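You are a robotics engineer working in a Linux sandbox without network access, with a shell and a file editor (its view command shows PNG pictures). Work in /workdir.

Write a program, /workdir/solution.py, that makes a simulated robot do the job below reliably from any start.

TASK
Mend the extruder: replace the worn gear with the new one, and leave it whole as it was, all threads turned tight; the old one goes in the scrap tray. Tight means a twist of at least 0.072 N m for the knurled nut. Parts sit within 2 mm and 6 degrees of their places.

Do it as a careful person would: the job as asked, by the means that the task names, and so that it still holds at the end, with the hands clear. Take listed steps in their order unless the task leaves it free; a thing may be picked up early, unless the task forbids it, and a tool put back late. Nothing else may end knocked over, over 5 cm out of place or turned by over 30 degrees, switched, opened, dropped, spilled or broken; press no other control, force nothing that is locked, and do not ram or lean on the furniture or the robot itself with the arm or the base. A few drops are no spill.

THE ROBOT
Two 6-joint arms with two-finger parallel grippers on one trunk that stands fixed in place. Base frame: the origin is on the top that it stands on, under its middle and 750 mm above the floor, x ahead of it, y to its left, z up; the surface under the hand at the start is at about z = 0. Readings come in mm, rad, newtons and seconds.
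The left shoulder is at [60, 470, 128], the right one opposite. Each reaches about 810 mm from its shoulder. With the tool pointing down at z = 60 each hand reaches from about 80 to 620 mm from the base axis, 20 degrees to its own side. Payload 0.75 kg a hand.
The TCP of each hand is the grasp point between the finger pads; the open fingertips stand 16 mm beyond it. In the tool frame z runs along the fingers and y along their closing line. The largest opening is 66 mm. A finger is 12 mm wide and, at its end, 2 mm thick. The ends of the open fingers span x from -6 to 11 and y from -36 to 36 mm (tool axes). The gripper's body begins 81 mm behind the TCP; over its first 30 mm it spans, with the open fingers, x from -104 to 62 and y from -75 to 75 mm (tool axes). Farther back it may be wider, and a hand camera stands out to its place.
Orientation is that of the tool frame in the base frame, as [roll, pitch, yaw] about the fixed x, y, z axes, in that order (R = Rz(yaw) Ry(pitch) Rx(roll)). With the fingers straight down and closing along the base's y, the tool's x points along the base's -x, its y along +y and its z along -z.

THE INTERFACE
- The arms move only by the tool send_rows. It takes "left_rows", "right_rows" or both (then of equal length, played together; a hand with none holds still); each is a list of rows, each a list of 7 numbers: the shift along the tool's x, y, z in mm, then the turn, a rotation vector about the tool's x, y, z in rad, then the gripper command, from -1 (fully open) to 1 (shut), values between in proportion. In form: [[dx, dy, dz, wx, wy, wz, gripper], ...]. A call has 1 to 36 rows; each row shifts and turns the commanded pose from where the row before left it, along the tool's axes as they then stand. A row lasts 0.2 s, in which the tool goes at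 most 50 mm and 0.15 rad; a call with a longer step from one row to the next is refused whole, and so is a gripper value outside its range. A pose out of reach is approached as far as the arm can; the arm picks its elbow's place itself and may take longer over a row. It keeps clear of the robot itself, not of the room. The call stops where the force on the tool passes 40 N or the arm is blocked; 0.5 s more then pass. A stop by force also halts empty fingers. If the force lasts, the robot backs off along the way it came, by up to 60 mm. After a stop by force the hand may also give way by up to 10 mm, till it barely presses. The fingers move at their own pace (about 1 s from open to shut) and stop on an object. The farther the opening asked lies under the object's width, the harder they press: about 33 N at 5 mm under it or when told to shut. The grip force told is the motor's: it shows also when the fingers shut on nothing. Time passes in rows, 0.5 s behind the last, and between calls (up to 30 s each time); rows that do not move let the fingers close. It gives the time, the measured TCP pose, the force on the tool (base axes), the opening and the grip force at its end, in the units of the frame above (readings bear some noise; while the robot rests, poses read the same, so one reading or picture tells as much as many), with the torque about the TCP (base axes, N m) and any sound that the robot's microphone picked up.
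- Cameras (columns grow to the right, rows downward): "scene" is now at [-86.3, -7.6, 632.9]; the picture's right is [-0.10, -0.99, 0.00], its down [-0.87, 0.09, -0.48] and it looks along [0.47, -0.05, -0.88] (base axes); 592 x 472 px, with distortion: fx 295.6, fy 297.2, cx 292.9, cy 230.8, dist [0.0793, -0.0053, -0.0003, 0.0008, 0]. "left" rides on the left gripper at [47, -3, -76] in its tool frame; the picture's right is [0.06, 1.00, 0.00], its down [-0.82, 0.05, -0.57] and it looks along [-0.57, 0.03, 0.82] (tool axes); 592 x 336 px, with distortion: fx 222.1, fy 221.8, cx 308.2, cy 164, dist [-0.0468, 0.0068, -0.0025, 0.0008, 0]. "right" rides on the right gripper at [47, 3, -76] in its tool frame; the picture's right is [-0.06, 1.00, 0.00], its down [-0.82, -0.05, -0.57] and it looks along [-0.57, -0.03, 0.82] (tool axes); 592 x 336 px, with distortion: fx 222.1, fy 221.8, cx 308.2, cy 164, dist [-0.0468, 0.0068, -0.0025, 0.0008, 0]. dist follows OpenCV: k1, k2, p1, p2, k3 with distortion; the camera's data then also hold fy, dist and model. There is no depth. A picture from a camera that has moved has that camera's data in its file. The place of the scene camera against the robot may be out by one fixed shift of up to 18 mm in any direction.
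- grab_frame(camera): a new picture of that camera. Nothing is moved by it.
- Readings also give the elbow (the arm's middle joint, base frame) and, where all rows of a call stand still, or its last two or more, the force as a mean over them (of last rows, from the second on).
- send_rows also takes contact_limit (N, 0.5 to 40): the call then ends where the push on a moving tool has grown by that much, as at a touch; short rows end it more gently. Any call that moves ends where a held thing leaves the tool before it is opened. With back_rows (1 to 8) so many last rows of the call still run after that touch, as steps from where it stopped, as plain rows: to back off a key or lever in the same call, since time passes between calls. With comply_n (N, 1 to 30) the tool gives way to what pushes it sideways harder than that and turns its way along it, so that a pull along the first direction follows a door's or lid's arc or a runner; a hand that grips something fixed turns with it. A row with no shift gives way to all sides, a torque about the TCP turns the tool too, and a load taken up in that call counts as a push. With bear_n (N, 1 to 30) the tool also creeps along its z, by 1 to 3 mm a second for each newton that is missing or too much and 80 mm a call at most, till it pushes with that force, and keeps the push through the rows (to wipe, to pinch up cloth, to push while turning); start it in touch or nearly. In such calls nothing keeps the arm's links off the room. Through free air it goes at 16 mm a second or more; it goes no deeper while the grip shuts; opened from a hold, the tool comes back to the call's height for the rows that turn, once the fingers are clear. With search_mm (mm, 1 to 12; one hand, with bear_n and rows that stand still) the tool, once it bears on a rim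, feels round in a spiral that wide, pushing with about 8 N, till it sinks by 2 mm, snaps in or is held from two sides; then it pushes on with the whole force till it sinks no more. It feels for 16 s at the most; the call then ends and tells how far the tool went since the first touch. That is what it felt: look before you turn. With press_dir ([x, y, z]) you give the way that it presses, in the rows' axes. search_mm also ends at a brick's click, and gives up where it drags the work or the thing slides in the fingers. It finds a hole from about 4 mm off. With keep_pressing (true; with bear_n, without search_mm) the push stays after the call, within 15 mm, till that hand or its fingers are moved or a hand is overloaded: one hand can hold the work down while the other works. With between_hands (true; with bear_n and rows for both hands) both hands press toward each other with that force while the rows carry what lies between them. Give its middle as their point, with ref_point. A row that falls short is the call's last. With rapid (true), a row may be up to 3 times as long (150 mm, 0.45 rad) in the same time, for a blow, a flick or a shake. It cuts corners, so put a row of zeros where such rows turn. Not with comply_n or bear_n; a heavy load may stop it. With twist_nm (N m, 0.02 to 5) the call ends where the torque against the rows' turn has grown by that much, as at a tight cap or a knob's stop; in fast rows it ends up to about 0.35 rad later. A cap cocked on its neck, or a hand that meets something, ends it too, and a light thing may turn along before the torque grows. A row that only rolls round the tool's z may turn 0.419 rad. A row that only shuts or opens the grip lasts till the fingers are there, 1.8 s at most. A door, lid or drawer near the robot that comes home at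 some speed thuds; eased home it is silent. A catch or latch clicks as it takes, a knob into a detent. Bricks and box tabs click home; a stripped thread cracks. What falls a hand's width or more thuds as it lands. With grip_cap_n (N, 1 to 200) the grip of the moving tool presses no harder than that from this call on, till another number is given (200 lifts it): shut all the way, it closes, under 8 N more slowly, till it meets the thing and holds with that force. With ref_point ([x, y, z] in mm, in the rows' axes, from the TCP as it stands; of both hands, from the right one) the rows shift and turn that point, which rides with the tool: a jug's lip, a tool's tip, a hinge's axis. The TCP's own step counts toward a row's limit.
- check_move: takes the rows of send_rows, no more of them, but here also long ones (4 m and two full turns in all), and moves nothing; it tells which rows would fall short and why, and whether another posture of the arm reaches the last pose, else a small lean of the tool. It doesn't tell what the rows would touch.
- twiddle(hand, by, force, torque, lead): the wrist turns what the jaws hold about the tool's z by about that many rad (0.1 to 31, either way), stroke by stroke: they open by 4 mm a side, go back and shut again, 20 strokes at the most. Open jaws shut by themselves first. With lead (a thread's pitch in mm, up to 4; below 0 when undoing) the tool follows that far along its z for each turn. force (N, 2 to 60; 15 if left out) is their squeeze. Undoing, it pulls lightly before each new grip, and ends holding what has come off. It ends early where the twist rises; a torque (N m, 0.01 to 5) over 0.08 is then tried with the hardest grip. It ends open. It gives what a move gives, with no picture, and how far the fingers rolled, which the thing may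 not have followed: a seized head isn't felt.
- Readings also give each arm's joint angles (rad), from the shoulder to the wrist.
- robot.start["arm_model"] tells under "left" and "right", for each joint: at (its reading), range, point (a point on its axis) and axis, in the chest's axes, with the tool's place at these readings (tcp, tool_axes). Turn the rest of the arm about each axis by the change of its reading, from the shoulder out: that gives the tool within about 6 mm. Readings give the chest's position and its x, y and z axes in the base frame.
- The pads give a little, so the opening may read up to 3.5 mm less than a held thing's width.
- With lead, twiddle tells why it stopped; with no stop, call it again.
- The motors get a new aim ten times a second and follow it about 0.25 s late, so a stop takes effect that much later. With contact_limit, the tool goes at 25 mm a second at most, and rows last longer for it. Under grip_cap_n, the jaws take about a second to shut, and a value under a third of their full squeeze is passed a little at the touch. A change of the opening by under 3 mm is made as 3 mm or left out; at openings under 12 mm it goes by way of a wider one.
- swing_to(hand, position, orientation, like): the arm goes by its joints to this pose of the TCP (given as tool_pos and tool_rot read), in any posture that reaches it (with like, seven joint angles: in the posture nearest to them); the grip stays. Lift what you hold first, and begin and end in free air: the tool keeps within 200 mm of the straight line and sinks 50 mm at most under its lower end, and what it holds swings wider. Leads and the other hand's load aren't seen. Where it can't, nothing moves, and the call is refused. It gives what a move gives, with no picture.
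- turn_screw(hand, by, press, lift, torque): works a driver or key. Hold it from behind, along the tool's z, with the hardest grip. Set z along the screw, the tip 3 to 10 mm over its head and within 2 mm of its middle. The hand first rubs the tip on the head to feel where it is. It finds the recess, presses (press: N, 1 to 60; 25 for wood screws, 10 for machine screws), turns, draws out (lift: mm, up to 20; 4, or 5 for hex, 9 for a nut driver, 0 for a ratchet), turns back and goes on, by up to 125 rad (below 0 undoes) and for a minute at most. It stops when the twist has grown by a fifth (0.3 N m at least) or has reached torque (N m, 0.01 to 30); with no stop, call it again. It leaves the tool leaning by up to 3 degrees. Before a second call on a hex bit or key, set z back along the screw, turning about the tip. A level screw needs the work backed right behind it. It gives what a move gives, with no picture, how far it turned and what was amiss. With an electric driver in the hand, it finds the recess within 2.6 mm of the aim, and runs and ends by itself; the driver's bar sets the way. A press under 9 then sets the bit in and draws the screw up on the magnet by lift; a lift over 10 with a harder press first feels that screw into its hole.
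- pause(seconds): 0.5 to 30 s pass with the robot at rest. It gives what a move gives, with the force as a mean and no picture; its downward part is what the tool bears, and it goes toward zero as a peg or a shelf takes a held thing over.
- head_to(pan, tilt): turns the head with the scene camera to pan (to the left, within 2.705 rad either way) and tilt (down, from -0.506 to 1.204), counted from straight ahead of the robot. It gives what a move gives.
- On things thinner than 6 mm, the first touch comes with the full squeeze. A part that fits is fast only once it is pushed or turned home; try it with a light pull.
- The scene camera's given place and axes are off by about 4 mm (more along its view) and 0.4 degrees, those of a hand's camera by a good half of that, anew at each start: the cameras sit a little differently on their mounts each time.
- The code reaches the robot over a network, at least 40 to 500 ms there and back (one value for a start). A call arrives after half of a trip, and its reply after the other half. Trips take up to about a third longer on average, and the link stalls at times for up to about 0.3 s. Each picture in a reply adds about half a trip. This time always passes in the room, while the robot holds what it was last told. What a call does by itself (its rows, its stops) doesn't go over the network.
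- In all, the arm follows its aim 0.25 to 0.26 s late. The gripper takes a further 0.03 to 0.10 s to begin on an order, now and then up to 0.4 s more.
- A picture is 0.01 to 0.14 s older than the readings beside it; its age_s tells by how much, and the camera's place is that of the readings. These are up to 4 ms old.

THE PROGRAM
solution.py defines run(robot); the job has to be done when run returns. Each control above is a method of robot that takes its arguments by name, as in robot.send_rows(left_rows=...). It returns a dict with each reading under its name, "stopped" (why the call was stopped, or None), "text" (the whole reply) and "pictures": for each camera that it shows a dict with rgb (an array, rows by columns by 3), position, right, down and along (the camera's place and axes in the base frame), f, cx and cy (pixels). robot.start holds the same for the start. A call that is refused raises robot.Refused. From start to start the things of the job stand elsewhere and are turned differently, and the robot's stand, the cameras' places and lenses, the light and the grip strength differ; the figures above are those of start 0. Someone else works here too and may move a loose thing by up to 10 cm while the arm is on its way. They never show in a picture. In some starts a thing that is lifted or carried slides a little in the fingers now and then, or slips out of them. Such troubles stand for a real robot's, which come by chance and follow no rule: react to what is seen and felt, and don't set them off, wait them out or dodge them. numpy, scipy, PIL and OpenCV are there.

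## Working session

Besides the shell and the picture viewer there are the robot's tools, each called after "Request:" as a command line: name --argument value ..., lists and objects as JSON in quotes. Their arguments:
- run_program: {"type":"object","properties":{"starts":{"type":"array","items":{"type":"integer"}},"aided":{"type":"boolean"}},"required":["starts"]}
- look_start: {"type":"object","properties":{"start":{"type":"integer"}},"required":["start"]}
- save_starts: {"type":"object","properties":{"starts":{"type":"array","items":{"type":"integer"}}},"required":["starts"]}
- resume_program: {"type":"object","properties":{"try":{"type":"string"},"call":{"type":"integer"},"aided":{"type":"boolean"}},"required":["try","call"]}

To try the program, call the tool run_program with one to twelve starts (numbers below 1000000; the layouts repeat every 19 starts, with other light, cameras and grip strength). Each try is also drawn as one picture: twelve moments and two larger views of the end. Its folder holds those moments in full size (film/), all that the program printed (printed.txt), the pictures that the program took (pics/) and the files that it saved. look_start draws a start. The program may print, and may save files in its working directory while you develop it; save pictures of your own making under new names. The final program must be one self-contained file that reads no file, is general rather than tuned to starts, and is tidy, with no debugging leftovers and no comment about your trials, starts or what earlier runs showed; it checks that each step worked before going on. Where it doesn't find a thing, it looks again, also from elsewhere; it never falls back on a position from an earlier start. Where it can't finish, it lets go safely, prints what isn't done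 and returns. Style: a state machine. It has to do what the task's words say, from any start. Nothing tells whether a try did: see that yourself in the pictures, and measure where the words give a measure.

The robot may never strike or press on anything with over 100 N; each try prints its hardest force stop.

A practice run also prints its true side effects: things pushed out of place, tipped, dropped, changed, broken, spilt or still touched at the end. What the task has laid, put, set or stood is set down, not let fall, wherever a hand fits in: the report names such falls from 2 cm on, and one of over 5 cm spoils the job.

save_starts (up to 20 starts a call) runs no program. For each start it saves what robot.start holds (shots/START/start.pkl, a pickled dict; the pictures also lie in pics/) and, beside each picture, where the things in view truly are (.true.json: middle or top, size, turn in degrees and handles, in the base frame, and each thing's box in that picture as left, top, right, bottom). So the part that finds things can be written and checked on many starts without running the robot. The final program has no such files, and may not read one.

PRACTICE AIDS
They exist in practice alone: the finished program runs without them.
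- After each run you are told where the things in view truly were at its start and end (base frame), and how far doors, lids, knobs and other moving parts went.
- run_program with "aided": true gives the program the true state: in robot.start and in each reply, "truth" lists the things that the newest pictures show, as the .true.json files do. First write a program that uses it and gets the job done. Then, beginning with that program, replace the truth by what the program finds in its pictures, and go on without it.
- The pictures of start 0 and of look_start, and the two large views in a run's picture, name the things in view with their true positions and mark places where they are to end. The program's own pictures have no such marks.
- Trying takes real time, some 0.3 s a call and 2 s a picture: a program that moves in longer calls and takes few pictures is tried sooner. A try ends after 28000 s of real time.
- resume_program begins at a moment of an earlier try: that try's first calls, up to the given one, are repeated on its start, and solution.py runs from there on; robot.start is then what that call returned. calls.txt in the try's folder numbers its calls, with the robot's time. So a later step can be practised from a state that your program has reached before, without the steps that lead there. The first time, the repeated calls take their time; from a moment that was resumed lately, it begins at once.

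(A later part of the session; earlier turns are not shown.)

```bash
cd /workdir; cat src/d_arm.py
```

```text
# ---------------------------------------------------------------- the arms

JOINTS = [0, 1, 3, 4, 5, 6]                         # the six that move, among the seven readings
STIFFNESS = np.array([47, 265, 227, 45, 80, 10.4])      # N m / rad
TRAIL = np.array([4.5, 9, 8.5, 2.5, 2.5, 5]) / 1000     # how far friction holds each joint back, 320 mm out
WRIST_RANGE = 2.95
EASY_JOINTS = np.array([[-2.9, -1.6, 0.4, -1.3, 0.5, -2.8], [2.9, 1.05, 2.8, 1.3, 2.0, 2.8]])
REACH = 560                                         # from the shoulder's axis, with the fingers down
MAST = np.array([15, 0])
PAD = np.array([0, 0, 11])                          # where the fingertips hold, in the tool frame
HARD, FIRM, SOFT = 200, 20, 12                      # caps on the grip, N
LIGHT = 7                                           # a force reading that tells a touch from the joints' friction
WIDEST = 66
ALL_ROUND = np.arange(24) * np.pi / 12
LEANS = np.radians([-30, 0, 38])                    # how the hand can lean with its fingertips on the bench
MOST_ROWS = 36
REST = 3                                            # rows after which the joints have stopped creeping
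CRUISE = 135                                        # a TCP height at which a held part clears the extruder

# A finger's outline as its hand's camera sees it, from the root over the tip; y counts from the pad.
FINGER = np.array([[17.87, 24.7, -34.5], [8.6, 0.23, 16], [-1.37, -0.1, 15.07], [-27.15, 7.1, -54.2]])
FINGER_HULL = np.array([[9.5, -1, 18], [-4, -1, 18], [-31, -1, -60], [20, -1, -55], [9.5, 3, 18], [20, 40, -55]])
BOTH_FINGERS = np.vstack([(FINGER_HULL + [0, 8, 0]) * [1, side, 1] for side in (1, -1)])

# The gripper's body is a cross of rail, bracket and camera: its corners in the tool frame.
BODY = np.array([[-104, -20, -81], [-104, 20, -81], [-30, 75, -81], [30, 75, -81], [62, 20, -65], [62, -20, -65],
                 [30, -75, -81], [-30, -75, -81]])


def hand_outline(gap):
    """Points on the edges of the fingers and of the gripper's body, in the tool frame."""
    rims = [(FINGER + [0, gap / 2 + 2, 0]) * [1, side, 1] for side in (1, -1)] + [BODY]
    return np.vstack([np.linspace(a, b, 12) for rim in rims for a, b in zip(rim, np.roll(rim, -1, 0))])


def hand(p, heading):
    """The tool pointing down at p, with its camera looking along the heading."""
    return pose(turn([0, 0, heading]) @ np.diag([-1.0, 1, -1]), p)


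def leaning(p, heading, lean):
    """The tool with its fingertips at p, swung up from pointing down toward the heading."""
    T = hand([0, 0, 0], heading) @ pose(turn([0, -lean, 0]))
    return pose(T[:3, :3], p - app(T, PAD + [3.6, 0, 0]))


class Chain:
    """The kinematics of an arm."""

    def __init__(self, model, chest):
        self.zero = np.array(model['at'])[JOINTS]
        self.points = np.array(model['point'])[JOINTS] + chest
        self.axes = unit(np.array(model['axis'])[JOINTS])
        self.home = pose(turn(rotvec(np.array(model['tool_axes']).T)), np.array(model['tcp']) + chest)

    def links(self, q):
        T, points, axes = np.eye(4), [], []
        for point, axis, R in zip(self.points, self.axes, turn(self.axes * (q - self.zero)[:, None])):
            points.append(app(T, point))
            axes.append(T[:3, :3] @ axis)
            T = T @ pose(R, point - R @ point)
        return T @ self.home, np.array(points), np.array(axes)

    def tool(self, q):
        return self.links(q)[0]

    def solve(self, target, q):
        for _ in range(40):
            T, points, axes = self.links(q)
            error = np.r_[target[:3, 3] - T[:3, 3], 200 * rotvec(target[:3, :3] @ T[:3, :3].T)]
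            if np.abs(error).max() < 1e-3:
                return q
            J = np.c_[np.cross(axes, T[:3, 3] - points), 200 * axes].T
            step = np.linalg.solve(J.T @ J + np.eye(6), J.T @ error)
            q = q + step * min(1, 0.5 / np.abs(step).max())
        raise Trouble('a pose is out of reach')


class Arm:
    """An arm with its hand and camera.

    The true joint angles are the readings plus offset, which a survey finds. The joints are soft:
    each order leads the aim by the droop, by the friction and by what a wanted push takes.
    """

    def __init__(self, robot, side):
        self.robot, self.side = robot, side
        self.sign = 1 if side == 'left' else -1
        self.chain = Chain(robot.start['arm_model'][side], robot.start['chest position'])
        self.shoulder, self.hub = self.chain.points[0], np.array([170, 230 * self.sign, CRUISE + 20])
        self.posts = {'mast': (MAST, 32, np.inf), 'foot': (self.shoulder, 80, np.inf)}
        self.offset, self.droop = np.zeros(6), np.zeros(6)
        mount = turn(np.radians([-26.89, -28.51, 90.23]))
        if side == 'left':
            mount = np.diag([1, -1, 1]) @ mount @ np.diag([-1, 1, 1])
        self.eye = pose(mount, [47, -2.8 * self.sign, -76.1])
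        self.balance, self.surveyed = None, False
        self.command, self.part, self.hold, self.sounds = -1.0, None, None, ''
        self.other = None
        self.start_anew(robot.start)

    def start_anew(self, reply):
        """At the start and after any stop, an arm aims at the place where it is."""
        self.read(reply)
        self.aim, self.sent, self.push = self.q, self.q, np.zeros(3)

    def read(self, reply):
        def value(name):
            return reply[f'{self.side}_{name}']

        reading = pose(Rotation.from_euler('xyz', value('tool_rot')).as_matrix(), value('tool_pos'))
        self.q = self.chain.solve(reading, np.array(value('joint angles'))[JOINTS])
        self.gap, self.force, self.moment = value('finger_gap'), np.array(value('contact_force')), value('moment')[2]
        self.sounds += str(reply.get('heard') or '')

    def tool(self):
        return self.chain.tool(self.q + self.offset)

    def aimed(self):
        return self.chain.tool(self.aim + self.offset)

    # ---- room

    def bearing(self, p):
        return np.arctan2(p[1] - self.shoulder[1], p[0] - self.shoulder[0])

    def unwound(self, T):
        """The tool's heading, counted on from the one at which the wrist is in the middle of its range."""
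        middle = self.bearing(T[:3, 3])
        return middle + wrap(yaw_of(T) - middle)

    def reaches(self, p):
        return 170 < apart(p, self.shoulder) < REACH

    def room(self, T):
        """How far the hand and the forearm stay from the back row and the posts, and the wrist from its stops."""
        def clearance(outline, post):
            return -cv2.pointPolygonTest(np.float32(outline)[:, :2].copy(), (float(post[0]), float(post[1])), True)

        corners, wrist = app(T, BODY), app(T, [0, 0, -200])
        back = min(BACK_ROW + 0.58 * max(z - 85, 0) - x for x, _, z in (*corners, wrist + [45, 0, 0]))
        posts = [clearance(corners, post) - radius for post, radius, height in self.posts.values()
                 if corners[:, 2].min() < height]
        forearm = clearance([T[:3, 3], wrist, self.shoulder, wrist], MAST) - 65
        stops = 300 * (WRIST_RANGE - abs(self.unwound(T) - self.bearing(T[:3, 3])))
        return min(back, forearm, stops, *posts)

    def slack(self, T):
        """How far the joints stay from their ends and from stretching out in a leaning pose, as mm at the hand."""
        if T[2, 2] < -0.98:
            return np.inf
        bearing = self.bearing(T[:3, 3])
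        waist, wrist = -self.sign * np.array([bearing, bearing - self.unwound(T)])
        try:
            q = self.chain.solve(T, np.array([waist, 0.3, 1.5, 0, 1.3, wrist]))
        except Trouble:
            return -np.inf
        return 200 * np.minimum(q - EASY_JOINTS[0], EASY_JOINTS[1] - q).min()

    def merit(self, T):
        """The best tool pose is one with ample room that takes little turning."""
        return min(self.room(T), self.slack(T), 35) - 2 * abs(self.unwound(T) - self.unwound(self.aimed()))

    def best(self, poses):
        return max(poses, key=self.merit)

    def facing(self, p):
        """The tool pointing down at p, in the best heading."""
        return self.best([hand(p, heading) for heading in ALL_ROUND])

    def lookout(self, p):
        """A tool pose with room, high over p or as near to that as can be."""
        for point in np.linspace([*p[:2], CRUISE], self.hub, 10):
            T = self.facing(point)
            if self.reaches(point) and self.room(T) > 20 and point[0] < BACK_ROW - 40:
                break
        return T

    def sweep(self, p, longest=22):
        """The lowest heading and the length of the longest stroke at p that has room."""
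        middle = self.bearing(p)
        headings = middle + np.arange(-11, 12) * np.pi / 12.5
        rooms = np.array([min(self.room(hand(p, heading)), 25) for heading in headings])
        first, steps = max(((first, steps) for steps in range(6, longest + 1) for first in range(len(headings) - steps)),
                           key=lambda s: rooms[s[0]:s[0] + s[1] + 1].min() + 1.5 * s[1] - 0.1 * abs(s[0] + s[1] / 2 - 11))
        return headings[first], headings[first + steps] - headings[first]

    # ---- moves

    def send(self, rows, order, **options):
        """Plays rows that lead to the joint order. True if a twist that was asked for has ended them."""
        rows = [[float(value) for value in row] for row in rows]
        reply = self.robot.send_rows(**{f'{self.side}_rows': rows}, **options)
        self.read(reply)
        self.sent, self.command, stop = order, rows[-1][6], reply['stopped']
        if 'out of reach' in reply['text'] and np.abs(self.q - order).max() > 0.08:
            stop = 'it fell short'
        if stop:
            reply = self.robot.pause(seconds=1)
            self.start_anew(reply)
            self.other.start_anew(reply)
        if self.has_lost_part():
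            raise Slipped(f'the {self.part.name} has slipped out')
        if stop and not ('twist_nm' in options and 'torque grew' in stop):
            raise Trouble(f'the {self.side} arm was stopped: {stop}')
        return bool(stop)

    def has_lost_part(self):
        return self.part is not None and self.gap < self.part.width - 7

    def order(self, aim, way):
        """The joint order that brings the joints to aim, each from the side that way tells."""
        T, points, axes = self.chain.links(aim + self.offset)
        trail = TRAIL * [1, apart(T[:3, 3], self.shoulder) / 320, 1, 1, 1, 1]
        torques = np.cross(axes, app(T, PAD) - points) @ self.push / 1000
        return aim - self.droop + trail * np.clip(way / 0.001, -1, 1) + torques / STIFFNESS

    def obey(self, orders):
        """Sends joint orders, with as many rows for each as its step takes."""
        steps = [self.sent]
        for order in orders:
            step = inv(self.chain.tool(steps[-1])) @ self.chain.tool(order)
            count = int(max(np.linalg.norm(step[:3, 3]) / 45, np.linalg.norm(rotvec(step[:3, :3])) / 0.14,
                            np.abs(order - steps[-1]).max() / 0.3)) + 1
            steps += list(np.linspace(steps[-1], order, count + 1)[1:])
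        for first in range(0, len(steps) - 1, MOST_ROWS):
            batch = steps[first:first + MOST_ROWS + 1]
            poses = [self.chain.tool(q) for q in batch]
            moves = [inv(a) @ b for a, b in zip(poses, poses[1:])]
            self.send([[*D[:3, 3], *rotvec(D[:3, :3]), self.command] for D in moves], batch[-1])

    def play(self, aims, rest=0):
        orders = [self.order(b, b - a) for a, b in zip([self.aim, *aims], aims)]
        self.aim = aims[-1]
        self.obey(orders + orders[-1:] * rest)

    def poses(self, start, target, pace):
        """Tool poses on the straight way, with the heading turned the way that the wrist can go."""
        a, b = self.unwound(start), self.unwound(target)
        lean = turn([0, 0, -a]) @ start[:3, :3]
        tip = rotvec(turn([0, 0, -b]) @ target[:3, :3] @ lean.T)
        way = target[:3, 3] - start[:3, 3]
        count = int(np.ceil(max(np.linalg.norm(way) / pace, np.hypot(b - a, np.linalg.norm(tip)) / 0.12, 1)))
        return [pose(turn([0, 0, a + f * (b - a)]) @ turn(f * tip) @ lean, start[:3, 3] + f * way)
                for f in np.arange(1, count + 1) / count]

    def line(self, *targets, pace=30):
        """The joint aims that lead straight to each target in turn."""
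        start, q, aims = self.aimed(), self.aim + self.offset, []
        for target in targets:
            for T in self.poses(start, target, pace):
                q = self.chain.solve(T, q)
                aims.append(q - self.offset)
            start = target
        return aims

    def route(self, target):
        """The joint aims that lead to the target over everything on the bench."""
        start = self.aimed()
        if apart(start[:3, 3], target[:3, 3]) < 15 and abs(self.unwound(start) - self.unwound(target)) < 0.2:
            return self.line(target)
        up, over = (hand([*T[:2, 3], max(T[2, 3], CRUISE)], yaw_of(T)) for T in (start, target))
        ways = [[up, over], [up, hand(self.hub, yaw_of(up)), hand(self.hub, yaw_of(over)), over]]

        def room(way):
            return min(10, *(self.room(T) for a, b in zip(way, way[1:]) for T in self.poses(a, b, 30)))

        return self.line(*max(ways, key=room), target)

    def go(self, *targets, pace=30):
        self.play(self.line(*targets, pace=pace))

    def travel(self, target):
        self.play(self.route(target))

    def rise(self, z):
        T = self.aimed()
        self.go(shift(z=max(z - T[2, 3], 0)) @ T, pace=15)

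    def settle(self, target, within=0.5, pace=10):
        """Brings the fingertips to within so many mm of the target, as a rule. They must be free."""
        self.play(self.line(target, pace=pace), REST)
        for attempt in range(14):
            error = app(self.tool(), PAD) - app(target, PAD)
            self.droop += (self.q - self.aim) * (0.4 if attempt else 0.8)
            if np.hypot(*error[:2]) < within * (1 + attempt / 10) and abs(error[2]) < 2 * within:
                return
            self.obey([self.order(self.aim, (self.aim - self.q) / 2)] * REST)
        if np.linalg.norm(error) > 2 + 2 * within:
            raise Trouble(f'the {self.side} hand does not get to its place')

    def glide(self, dz, step=2.0, limit=LIGHT):
        """Goes up or down step by step. False if it meets the limit (N) on the way."""
        count = int(np.ceil(abs(dz) / step))
        for _ in range(count):
            self.go(shift(z=dz / count) @ self.aimed(), pace=1.5)
            if -np.sign(dz) * self.force[2] > limit:
                return False
        return True

    def load(self, push):
        """Changes gently to the orders that make the fingertips press with this force."""
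        orders = []
        for self.push in np.linspace(self.push, push, int(np.linalg.norm(push - self.push) / 4) + 2)[1:]:
            orders.append(self.order(self.aim, np.zeros(6)))
        self.obey(orders)

    def bear(self, force):
        """Makes the fingertips press with this force from where they are."""
        self.aim = self.q
        self.load(force)
        for _ in range(4):
            if np.linalg.norm(force + self.force) > 2.5:
                self.load(self.push + 0.5 * (force + self.force))

    def relax(self):
        """Takes the strain off the hand where it is."""
        self.aim = self.q
        self.load(np.zeros(3))

    def tug(self, length, rise):
        """A short sharp pull along the fingers, which ends so far up."""
        order, self.aim = (self.chain.solve(self.chain.tool(q) @ shift(z=-rise), q) for q in (self.sent, self.aim))
        self.send([[0, 0, -length, 0, 0, 0, 1], [0, 0, length - rise, 0, 0, 0, 1]], order, rapid=True)

    def roll(self, angle, pace=0.4, **options):
        """Turns the tool about its axis, clockwise from above."""
        count = int(np.clip(np.ceil(abs(angle) / pace), 1, MOST_ROWS))
        change = np.array([0, 0, 0, 0, 0, angle])
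        order = self.chain.solve(self.chain.tool(self.sent) @ upright([0, 0, 0], angle), self.sent + change)
        self.aim = self.aim + change
        return self.send([[0, 0, 0, 0, 0, angle / count, self.command]] * count, order, **options)

    def back_off(self, gap):
        """Opens the fingers to the gap, and draws them back along their length."""
        self.relax()
        self.open(gap)
        self.go(self.aimed() @ shift(z=-15), pace=5)
        self.go(self.aimed() @ shift(z=-35), pace=15)

    # ---- fingers

    def open(self, gap):
        self.part = None
        self.send([[0, 0, 0, 0, 0, 0, np.clip(1 - 2 * gap / WIDEST, -1, 1)]], self.sent)

    def shut(self, width, force=HARD):
        self.send([[0, 0, 0, 0, 0, 0, 1]], self.sent, grip_cap_n=force)
        if self.gap > width + 0.5:
            self.read(self.robot.pause(seconds=1))
        if not width - 4.5 < self.gap < width + 2:
            raise Trouble(f'the fingers shut to {self.gap:.1f} mm, not {width:.0f} mm')

    # ---- camera

    def look(self):
        self.read(self.robot.pause(seconds=0.5))
        view = View(self.robot.grab_frame(camera=self.side)['pictures'][self.side], self.tool() @ self.eye, self.balance)
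        view.q, view.gap = self.q, self.gap
        for side in (1, -1):
            view.hide((FINGER_HULL + [0, self.gap / 2, 0]) * [1, side, 1], self.tool())
        return view

    def fit_eye(self, views):
        """Finds how the camera sits on the hand from the fingers' outlines."""
        def outline(gap):
            spans = np.linspace(0.35, 0.96, 30), np.linspace(0.25, 0.75, 8), np.linspace(0.03, 0.85, 40)
            edges = [((a + f[:, None] * (b - a) + [0, gap / 2, 0]) * [1, side, 1],
                      np.tile(unit(b - a) * [side, 1, side], (len(f), 1)))
                     for side in (1, -1) for a, b, f in zip(FINGER, FINGER[1:], spans)]
            return (np.vstack(column) for column in zip(*edges))

        def pixels(view, P, x):
            return view.project(P, view.camera @ inv(nudged(self.eye, x, np.zeros(3))))

        x = np.zeros(6)
        for reach in (12, 10, 8, 6, 4, 3, 2, 2):
            sets, weights = [], []
            for view in views:
                P, along = outline(view.gap)
                at = pixels(view, P, x)
                normals = unit(pixels(view, P + 0.1 * along, x) - at)[:, ::-1] * [1, -1]
                seen, strength = view.edges_near(at, normals, np.tile(TINTS['dark'], (len(P), 1)), reach)
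                sets.append((view, P, seen, normals))
                weights.append((strength > 0.9) * 0.45 / len(views))

            def residuals(x):
                return np.concatenate([((pixels(view, P, x) - seen) * n).sum(1) for view, P, seen, n in sets])

            x = robust_fit(residuals, x, np.concatenate(weights), np.array([0.005] * 3 + [3, 3, 2.5]), reach)
        self.eye = nudged(self.eye, x, np.zeros(3))

    def fit_offsets(self, sightings, top, yaw):
        """Finds the joints' offsets from (view, pose) pairs of one thing that stands at this yaw. Returns its pose."""
        seen = [(view.q, inv(view.camera) @ T) for view, T in sightings]

        def unknowns(x):
            return upright(x[6:9], x[9]), nudged(self.eye, x[10:], np.zeros(3))

        def residuals(x):
            T, eye = unknowns(x)
            errors = [inv(M) @ inv(self.chain.tool(q + x[:6]) @ eye) @ T for q, M in seen]
            misfit = [np.r_[(app(D, top) - top) / [0.3, 0.3, 0.5], rotvec(D[:3, :3]) / 0.004] for D in errors]
            return np.r_[np.ravel(misfit), x[:6] / np.radians([2, 0.7, 0.7, 4, 4, 4]), x[8] / 1.5,
                         wrap(x[9] - yaw) / 0.01, x[10:13] / 0.002, x[13:] / 0.25]

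        last = sightings[-1][1]
        start = np.r_[self.offset, last[:2, 3], 0, yaw_of(last), np.zeros(6)]
        result = least_squares(residuals, start, x_scale='jac', loss='soft_l1')
        if np.median(np.abs(result.fun)) > 1.5:
            raise Trouble(f'the views of the {self.side} hand do not agree')
        self.offset, self.surveyed = result.x[:6], True
        T, self.eye = unknowns(result.x)
        return T
```

```bash
cd /workdir; sed -n 1,430p src/e_job.py
```

```text
# ---------------------------------------------------------------- the job

GOOD_FIT, FAIR_FIT = 0.65, 0.55                             # shares of a model's edges that the picture bears out
LIKE_ENOUGH = 0.8                                           # the likeness at which a small part counts as seen
HOLD_SPREAD = np.array([0.004, 0.04, 0.004, 3, 0.4, 2])     # how a part may lie in the fingers, in the tool's axes
SEAT_SPREAD = np.array([0.003, 0.003, 0.003, 0.2, 0.2, 3])  # and how on its shaft or studs
POST_GRIP = 64.5                                            # the height at which the left hand holds a post
POST_LEAN = np.radians(70)
STROKE_GAP = 28
SEATED_TWIST, TIGHT_TWISTS = 0.05, (0.12, 0.1)              # N m; the stop comes some 0.02 before the nut has them
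MOST_VISITS = 10                                            # to any one state


class Part:
    """A part that comes off. Its frame is under its middle; the TCP takes it grip above that."""

    def __init__(self, name, shape, width, grip, seat, tip, yaws):
        self.name, self.shape, self.width, self.grip = name, shape, width, grip
        self.seat, self.tip = np.array(seat), tip       # its place on the extruder, and the top of what it goes over
        self.yaws = yaws                                # headings, in the extruder's frame, in which the fingers fit
        self.middle = np.array([0, 0, shape()[0].z1 / 2])
        self.is_round, self.must_stand = width < 20, True
        self.mounted = self.tight = self.dropped = False
        self.lift = 0.0                                 # how far it is above its seat while mounted
        self.pose = None                                # how it lies while loose
        self.place = None                               # where it was last, while it is missing

    def mount(self, lift):
        self.mounted, self.lift = True, lift if lift > 1.5 else 0.0

    def lose(self, place):
        self.mounted, self.tight, self.pose, self.place = False, False, None, place

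    def stances(self, p):
        """The poses in which it can come to rest with its middle at p."""
        yaws = [turn([0, 0, a]) for a in np.arange(12) * np.pi / 12]
        if self.is_round:
            yaws = [np.eye(3), turn([np.pi, 0, 0])] + [R @ R @ turn([0, np.pi / 2, 0]) for R in yaws]
        return [pose(R, p - R @ self.middle) for R in yaws]

    def is_tipped(self):
        return self.pose[2, 2] < 0.99

    def grips(self):
        """The tool poses that take it as it lies."""
        R, middle = self.pose[:3, :3], app(self.pose, self.middle)
        if abs(R[2, 2]) > 0.7:
            lines = [R @ [np.cos(a), np.sin(a), 0] for a in (ALL_ROUND if self.is_round else self.yaws)]
        else:
            lines = [sign * unit(np.cross(R[:, 2], [0, 0, 1])) for sign in (1, -1)]
        inside = [3.6, 0, 13] if self.is_tipped() else [2, 0, self.grip - self.middle[2]]
        for y in lines:
            x = unit(np.cross([0, 0, 1], y))
            for lean in LEANS if self.is_tipped() and self.must_stand else [0]:
                axes = np.c_[x, y, np.cross(x, y)] @ turn([0, -lean, 0])
                yield pose(axes, middle - axes @ inside)

    def lean_short(self, hold):
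        """How far from upright the held part is left when it is put down; the hand leans where that helps."""
        lean = np.arctan2(-hold[0, 2], -hold[2, 2])
        helps = abs(lean) < 0.3 or self.must_stand and abs(abs(lean) - np.pi / 2) > 0.3
        return lean - helps * np.clip(lean, LEANS[0], LEANS[-1])


class Job:
    def __init__(self, robot):
        self.robot = robot
        self.mishaps = (Trouble, robot.Refused, cv2.error, np.linalg.LinAlgError)
        self.right, self.left = self.arms = Arm(robot, 'right'), Arm(robot, 'left')
        self.right.other, self.left.other = self.left, self.right
        between_posts = np.radians([45, 225, 33, 57, 213, 237])
        self.nuts = [Part('knurled nut', nut_shape, 18, 21, [*stud, NUT_SEAT], STUD_TIP, ALL_ROUND) for stud in STUDS]
        self.cover = Part('cover', cover_shape, 42, 17.7, [0, 0, COVER_SEAT], STUD_TIP, np.arange(4) * np.pi / 2)
        self.worn = Part('worn gear', worn_gear_shape, 18, 25.5, [0, 0, GEAR_SEAT], SHAFT_TIP, between_posts)
        self.new = Part('new gear', new_gear_shape, 18, 25.5, [0, 0, GEAR_SEAT], SHAFT_TIP, between_posts)
        self.parts = [*self.nuts, self.cover, self.worn, self.new]
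        for part in self.parts[:4]:
            part.mounted = True
        self.worn.must_stand = False
        self.frame = self.scrap = self.holding = None
        self.table = self.first_yaw = 0.0
        self.scene_error = np.zeros(3)
        self.checked = False
        self.failed_grips = []
        self.visits = Counter()

    # ---- what is where

    def missing(self):
        return [part for part in self.parts
                if not part.mounted and part.pose is None and all(arm.part is not part for arm in self.arms)]

    def loose(self):
        return [part for part in self.parts if part.pose is not None]

    def awkward(self):
        """The loose parts that have tipped over, or lie on or next to the extruder."""
        return [part for part in self.loose()
                if part.must_stand and part.is_tipped() or apart(part.pose[:3, 3], self.frame[:3, 3]) < 80]

    def topmost(self):
        """The mounted parts that nothing covers."""
        layers = ([part for part in layer if part.mounted] for layer in (self.nuts, [self.cover], [self.worn, self.new]))
        return next((layer for layer in layers if layer), [])

    def is_scrapped(self):
        gear = self.worn
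        return gear.pose is not None and np.abs(app(inv(self.scrap) @ gear.pose, gear.middle)[:2]).max() < 40

    # ---- looking

    def scene(self):
        picture = self.robot.grab_frame(camera='scene')['pictures']['scene']
        axes = turn(rotvec(np.array([picture['right'], picture['down'], picture['along']]).T))
        return View(picture, pose(axes, picture['position'] - self.scene_error))

    def extruder_shape(self):
        solids = body_shape()
        for part in self.parts:
            if part.mounted:
                solids += part.shape(*(part.seat + [0, 0, part.lift]))
        if self.cover in self.missing():
            solids.append(Solid('any', COVER_SEAT, STUD_TIP + 9, disc=(0, 0, 31), weight=0))
        return solids

    def set_frame(self, T):
        top = app(T, [0, 0, 80])
        self.frame = upright(top - [0, 0, 80], yaw_of(T))
        self.right.posts['extruder'] = self.left.posts['extruder'] = (top, 40, 112)

    def overviews(self):
        """Pictures of the bench from ever new places: the scene camera's, then the hands' from high up."""
        self.stand_both_back()
        yield self.scene(), LEVEL
        for arm in self.arms:
            p = arm.hub + [0, 0, 75]
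            for aside in (0, 2, -2):
                arm.travel(hand(p, arm.bearing(p) + aside))
                yield arm.look(), FREE
            self.stand_back(arm)

    def find_large(self, name, shape, z, smallest, largest):
        """The rough pose of a thing that shows a red patch of this size at height z."""
        for view, spread in self.overviews():
            fits = [view.find(shape, [upright(p, yaw) for yaw in np.arange(36) * np.pi / 18], 25, spread)
                    for p in view.patches('red', z, smallest, largest)]
            T, share = max(fits, key=lambda fit: fit[1], default=(None, 0))
            if share > FAIR_FIT:
                return upright([*T[:2, 3], self.table], yaw_of(T))
        raise Trouble(f'the {name} is nowhere to be seen')

    def survey(self, arm, shape, guess, height):
        """Looks at a thing from many sides, which sets the arm's offsets and its camera's place. Returns its pose."""
        top, T, views, sightings = np.array([0, 0, height]), guess, [], []
        low, span = arm.sweep(app(guess, top + [0, 0, 60]), 13)
        for share, ahead, aside, up in ((0.5, -20, 0, 85), (0.5, 0, 0, 55), (0.25, -10, 35, 60), (0, 0, 0, 55),
                                        (0.25, -10, -35, 60), (0.5, -45, 0, 65), (0.75, 0, 20, 55), (1, -10, 0, 55)):
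            heading = low + share * span
            target = hand(app(T, top) + turn([0, 0, heading]) @ [ahead, aside, up + max(70 - height, 0)], heading)
            if views and arm.room(target) < 10:
                continue
            arm.travel(target)
            arm.droop += 0.7 * (arm.q - arm.aim)
            views.append(arm.look())
            seen, fit = views[-1].find(shape, [T], 15, FREE) if sightings else (T, 0)
            if fit < GOOD_FIT:
                seen, fit = views[-1].find(shape, [T @ upright([0, 0, 0], a) for a in np.arange(-3, 4) * 0.1], 70, FREE)
            if fit > GOOD_FIT:
                T = seen
                sightings.append((views[-1], seen))
        if len(sightings) < 5:
            raise Trouble(f'the {arm.side} hand gets too few good views')
        arm.balance = np.median([view.balance for view in views], 0)
        arm.fit_eye(views)
        return arm.fit_offsets(sightings, top, yaw_of(guess))

    def measure_hold(self, arm, view):
        """Sees how the part lies in the fingers, and hides it from other fits in this view."""
        tool, shape = arm.tool(), arm.part.shape()
        T, share = view.fit(shape, tool @ arm.hold, HOLD_SPREAD, tool[:3, :3])
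        if share < GOOD_FIT:
            slides = [nudged(np.eye(4), np.array([0, pitch, 0, x, 0, z]), PAD) @ arm.hold
                      for pitch in (0, -0.15, 0.15) for x in (0, -4, 4) for z in (0, 4, 8)]
            fits = [view.fit(shape, tool @ hold, HOLD_SPREAD, tool[:3, :3]) for hold in slides]
            T, share = max([(T, share + 0.15), *fits], key=lambda fit: fit[1])
        if share > FAIR_FIT:
            arm.hold = inv(tool) @ T
        view.hide(np.vstack([solid.corners for solid in shape]) * [1.1, 1.1, 1], tool @ arm.hold)

    def glance(self):
        """Looks at the extruder from where the right hand is. Returns the view, or None if it does not show."""
        arm, shape = self.right, self.extruder_shape()
        view = arm.look()
        if arm.part:
            self.measure_hold(arm, view)
        if self.holding:
            view.hide(BOTH_FINGERS, self.at_post(self.frame, *self.holding))
        guess = upright([*self.frame[:2, 3], self.table], yaw_of(self.frame))
        fits = [view.fit(shape, guess, LEVEL), view.find(shape, [guess], 12, LEVEL)]
        if max(share for _, share in fits) < GOOD_FIT:
            fits.append(view.find(shape, [guess @ upright([0, 0, 0], a) for a in np.arange(-6, 7) * 0.1], 25, LEVEL))
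        T, share = max(fits, key=lambda fit: fit[1])
        if share < FAIR_FIT:
            return None
        self.set_frame(T)
        return view

    def inspect(self, over):
        """Looks at the extruder from the tool pose over(), which depends on where the extruder stands."""
        for _ in range(3):
            before = self.frame
            self.right.travel(over())
            view = self.glance()
            if view is None:
                raise Trouble('the extruder is not where it was')
            if apart(self.frame[:3, 3], before[:3, 3]) < 5:
                return view
        raise Trouble('the extruder does not stay put')

    def lift_seen(self, part):
        """Looks for the part on its shaft or studs, from up to three sides: how far above its seat, or None."""
        low, span = self.right.sweep(app(self.frame, [*part.seat[:2], CRUISE]), 14)
        for heading in (low + span / 2, low, low + span):
            view = self.inspect(lambda: hand(app(self.frame, [*part.seat[:2], part.seat[2] + 55]), heading) @ shift(x=8))
            seat = self.frame @ shift(*part.seat)
            T, share = max((view.fit(part.shape(), seat @ shift(z=lift), SEAT_SPREAD)
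                            for lift in np.arange(0, part.tip - part.seat[2] - 3, 2.5)), key=lambda fit: fit[1])
            x, y, lift = app(inv(seat), T[:3, 3])
            if share > GOOD_FIT and np.hypot(x, y) < 1.5 and lift > -2.5:
                return lift
        return None

    def sight_tray(self):
        """Looks at the scrap tray from above with the left hand."""
        arm = self.left
        arm.travel(arm.facing(app(self.scrap, [0, 0, 90])))
        T, share = arm.look().find(SCRAP_SHAPE, [self.scrap], 15, STANDING)
        self.scrap = T if share > FAIR_FIT else None
        if self.scrap is None:
            raise Trouble('the scrap tray is not where it was')

    def look_closely(self, arm, p, headings):
        """A view of a loose part whose middle is at p, from the best of these headings."""
        z = CRUISE if apart(p, self.frame[:3, 3]) < 80 else p[2] + 50
        T = arm.best([hand([*p[:2], z], heading) for heading in headings])
        arm.travel(T if arm.room(T) > 0 else arm.lookout(p))
        return arm.look()

    def spot(self, arm, part):
        """Looks at a loose part from close by, and notes its pose."""
        for _ in range(3):
            p = app(part.pose, part.middle)
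            view = self.look_closely(arm, p, ALL_ROUND)
            part.pose, _ = view.find(part.shape(), [part.pose], 30, STANDING)
            if view.likeness(part.shape(), part.pose)[0] < LIKE_ENOUGH:
                part.lose(p)
                raise Trouble(f'the {part.name} is not where it was')
            if part is self.new and part.dropped:
                teeth, hub = (view.roughness(part.pose, 8.8, np.arange(4) + z) for z in (2, 12))
                if hub > 1.5 * teeth:
                    part.pose = nudged(part.pose, np.array([np.pi, 0, 0, 0, 0, 0]), part.middle)
            if apart(app(part.pose, part.middle), p) < 6:
                return
        raise Trouble(f'the {part.name} does not stay put')

    def likely_places(self, part):
        """Where to look for a missing part: where it was, where the scene shows its colour, then everywhere."""
        if part.place is not None:
            yield part.place
        self.stand_both_back()
        view = self.scene()
        blobs = view.match(part.shape()[:1], upright([120, 0, 0]), 400, 150)
        places = [app(T, part.middle) for merit, T in blobs if merit > 0.05]
        places = [p for p in places if self.is_unclaimed(p)][:8]
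        rest = [*bench_grid(100).reshape(-1, 3) + [50, 20, 0], *app(self.frame, 1.2 * np.c_[square(45, 0), np.zeros(4)])]
        near = self.frame[:3, 3] if part.place is None else part.place
        yield from places if part.place is None else sorted(places, key=lambda p: apart(p, near))
        yield from sorted(rest, key=lambda p: apart(p, near))

    def is_unclaimed(self, p):
        """True if p is over the open bench, no part is known to be there, and grips there have not kept failing."""
        if not (BENCH_FRONT < p[0] < BACK_ROW - 25 and abs(p[1]) < BENCH_SIDE and apart(p, MAST) > 55):
            return False
        if sum(apart(p, there) < 10 for there in self.failed_grips) > 1:
            return False
        known = [app(part.pose, part.middle) for part in self.loose()]
        known += [app(self.frame, part.seat + part.middle) for part in self.parts if part.mounted]
        return all(np.linalg.norm(p - there) > 12 for there in known)

    def recognise(self, view, part, near, radius):
        """The pose in which the part shows near a place, however it lies and on whatever. None if it does not."""
        shape, eye, poses = part.shape(), view.camera[:3, 3], []
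        guesses = [upright(near - part.middle)] if radius < 20 else [upright([*near[:2], z]) for z in (0, 60)]
        for blob in [T for guess in guesses for merit, T in view.match(shape[:1], guess, radius, 3) if merit > 0.25]:
            ray = app(blob, part.middle) - eye
            (face,), (t,) = first_hits(self.extruder_shape(), app(inv(self.frame), eye - part.middle),
                                       ray[None] @ self.frame[:3, :3])
            p = eye + ray * (t if face >= 0 else (self.table + part.middle[2] - eye[2]) / ray[2])
            if face < 0 and view.is_on_tray(p - part.middle, 0.8 * part.width):
                p = p + ray * TRAY_FLOOR / ray[2]
            if (face < 0 or face % 2 == 0) and self.is_unclaimed(p) and apart(p, near) < 2 * radius:
                poses += [view.find(shape, [guess], 8, STANDING)[0] for guess in part.stances(p)]
        rated = [(*view.likeness(shape, T), T) for T in poses]
        rated = [((likeness - 0.6) * edges, T) for likeness, edges, T in rated if likeness > LIKE_ENOUGH + 0.05]
        return max(rated, key=lambda rating: rating[0])[1] if rated else None

    def free_place(self, part, near, arms):
        """A bare place for the part, close to near, at which these arms have room."""
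        grid, room, on_tray = (a[::4, ::4] for a in self.scene().free_room())
        grid[..., 2] = self.table + TRAY_FLOOR * on_tray
        usable = (room > part.width / 2 + 18) & (grid[..., 0] > 10)
        cost = np.linalg.norm(grid[..., :2] - near[:2], axis=2) - np.minimum(room, 50) + 100 * on_tray * (len(arms) == 1)
        others = [other.pose[:3, 3] for other in self.loose() if other is not part]
        places = [p for p in grid[usable][np.argsort(cost[usable])]
                  if all(apart(p, other) > 60 for other in others) and all(arm.reaches(p) for arm in arms)]
        for need in (25, 10):
            for p in places:
                if all(arm.room(arm.facing(p + [0, 0, part.grip])) > need for arm in arms):
                    return p
        raise Trouble(f'there is no free place for the {part.name}')

    # ---- handling

    def at_seat(self, part, yaw, up=0.0):
        """The tool pose that holds the part so far above its seat."""
        return hand(app(self.frame, part.seat + [0, 0, part.grip + up]), yaw_of(self.frame) + yaw)

    def best_yaw(self, part):
        return yaw_of(self.right.best([self.at_seat(part, yaw) for yaw in part.yaws])) - yaw_of(self.frame)

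    def take(self, arm, part, T):
        """Shuts the fingers on the part, whose pose is T."""
        arm.shut(part.width)
        hold = inv(arm.tool()) @ T
        askew = np.arctan2(-hold[1, 0], hold[1, 1])
        arm.part, part.pose = part, None
        arm.hold = hold @ upright([0, 0, 0], askew if part.is_round else wrap(4 * askew) / 4)
        arm.hold[1, 3] = 0

    def choose_grip(self, arm, part, room_later):
        """The grip that keeps clear of other things, has room now and later, and helps to bring the part upright."""
        things = [(self.extruder_shape(), self.frame)] + [(it.shape(), it.pose) for it in self.loose() if it is not part]
        outline = hand_outline(part.width + 18)

        def merit(T):
            clearance = min(distance_to(shape, app(inv(where) @ T, outline)) for shape, where in things)
            later = room_later(yaw_of(T) - yaw_of(part.pose))
            ease = min(arm.merit(T), arm.slack(T @ shift(z=-35)), later)
            return 15 * min(clearance, 3) + ease + 8 * min(ease - 10, 0) - 40 * abs(part.lean_short(inv(T) @ part.pose))

        return max(part.grips(), key=merit)

    def pick_up(self, arm, part, room_later=lambda yaw: np.inf):
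        arm.open(part.width + 18)
        self.spot(arm, part)
        target = self.choose_grip(arm, part, room_later)
        arm.travel(target @ shift(z=-35))
        if part.is_tipped():
            T, share = arm.look().fit(part.shape(), part.pose, STANDING)
            if share > GOOD_FIT:
                target, part.pose = T @ inv(part.pose) @ target, T
        try:
            arm.settle(shift(z=4) @ target @ shift(z=-8), 1.5)
            arm.settle(target, 0.8, 4)
            self.take(arm, part, part.pose)
        except Trouble:
            part.lose(app(part.pose, part.middle))
            self.failed_grips.append(part.place)
            raise
        arm.rise(target[2, 3] + 25)

    def fetch(self, arm, part, **options):
        """Gets a loose part into this hand; from beyond its reach the other hand brings it over."""
        if not arm.reaches(part.pose[:3, 3]):
            self.stand_back(arm)
            place = self.free_place(part, np.array([190, 0]), self.arms)
            self.pick_up(arm.other, part)
            self.put_down(arm.other, place)
            if part.pose is None:
                raise Trouble(f'the {part.name} may have rolled')
        self.stand_back(arm.other)
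        self.pick_up(arm, part, **options)
        if part.must_stand and part.lean_short(arm.hold):
            raise Trouble(f'the {part.name} is the wrong way up')

    def put_down(self, arm, p):
        """Stands the held part at p. If it is held too far aslant for that, it is left to tip onto a face."""
        part = arm.part

        def over(z, yaw):
            short = part.lean_short(arm.hold)
            hold = nudged(np.eye(4), np.array([0, -short, 0, 0, 0, 0]), app(arm.hold, part.middle)) @ arm.hold
            return upright(p + [0, 0, z + 4 * bool(short)], yaw) @ inv(hold)

        def merit(yaw):
            T, short = over(0, yaw), part.lean_short(arm.hold)
            next_grip = leaning(p + part.middle, yaw_of(T), LEANS[0 if short > 0 else -1])
            return min(arm.merit(T), arm.slack(over(30, yaw)), arm.merit(next_grip) if abs(short) > 0.7 else np.inf)

        yaw = max(ALL_ROUND, key=merit)
        arm.travel(over(30, yaw))
        self.measure_hold(arm, arm.look())
        arm.settle(over(6, yaw), 1.5)
        if arm.glide(-24):
            raise Trouble(f'the {part.name} finds no ground')
        arm.relax()
        T = arm.tool() @ arm.hold
        if T[2, 2] < 0.98:
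            part.lose(p)
        else:
            part.pose = upright([*T[:2, 3], p[2]], yaw_of(T))
        arm.back_off(part.width + 16)

    def stand_back(self, arm):
        p = np.array([190, 340 * arm.sign, 200])
        if np.linalg.norm(arm.aimed()[:3, 3] - p) > 20:
            arm.travel(hand(p, arm.bearing(p)))

    def stand_both_back(self):
        for arm in self.arms:
            self.stand_back(arm)

    def arm_for(self, p):
        return min(self.arms, key=lambda arm: apart(p, arm.shoulder) - 50 * (arm is self.right))

    def height(self):
        """How high the part in the right hand is on the extruder."""
        return app(inv(self.frame) @ self.right.tool() @ self.right.hold, [0, 0, 0])[2]

    def grasp(self, part, yaw, deeper=0):
```

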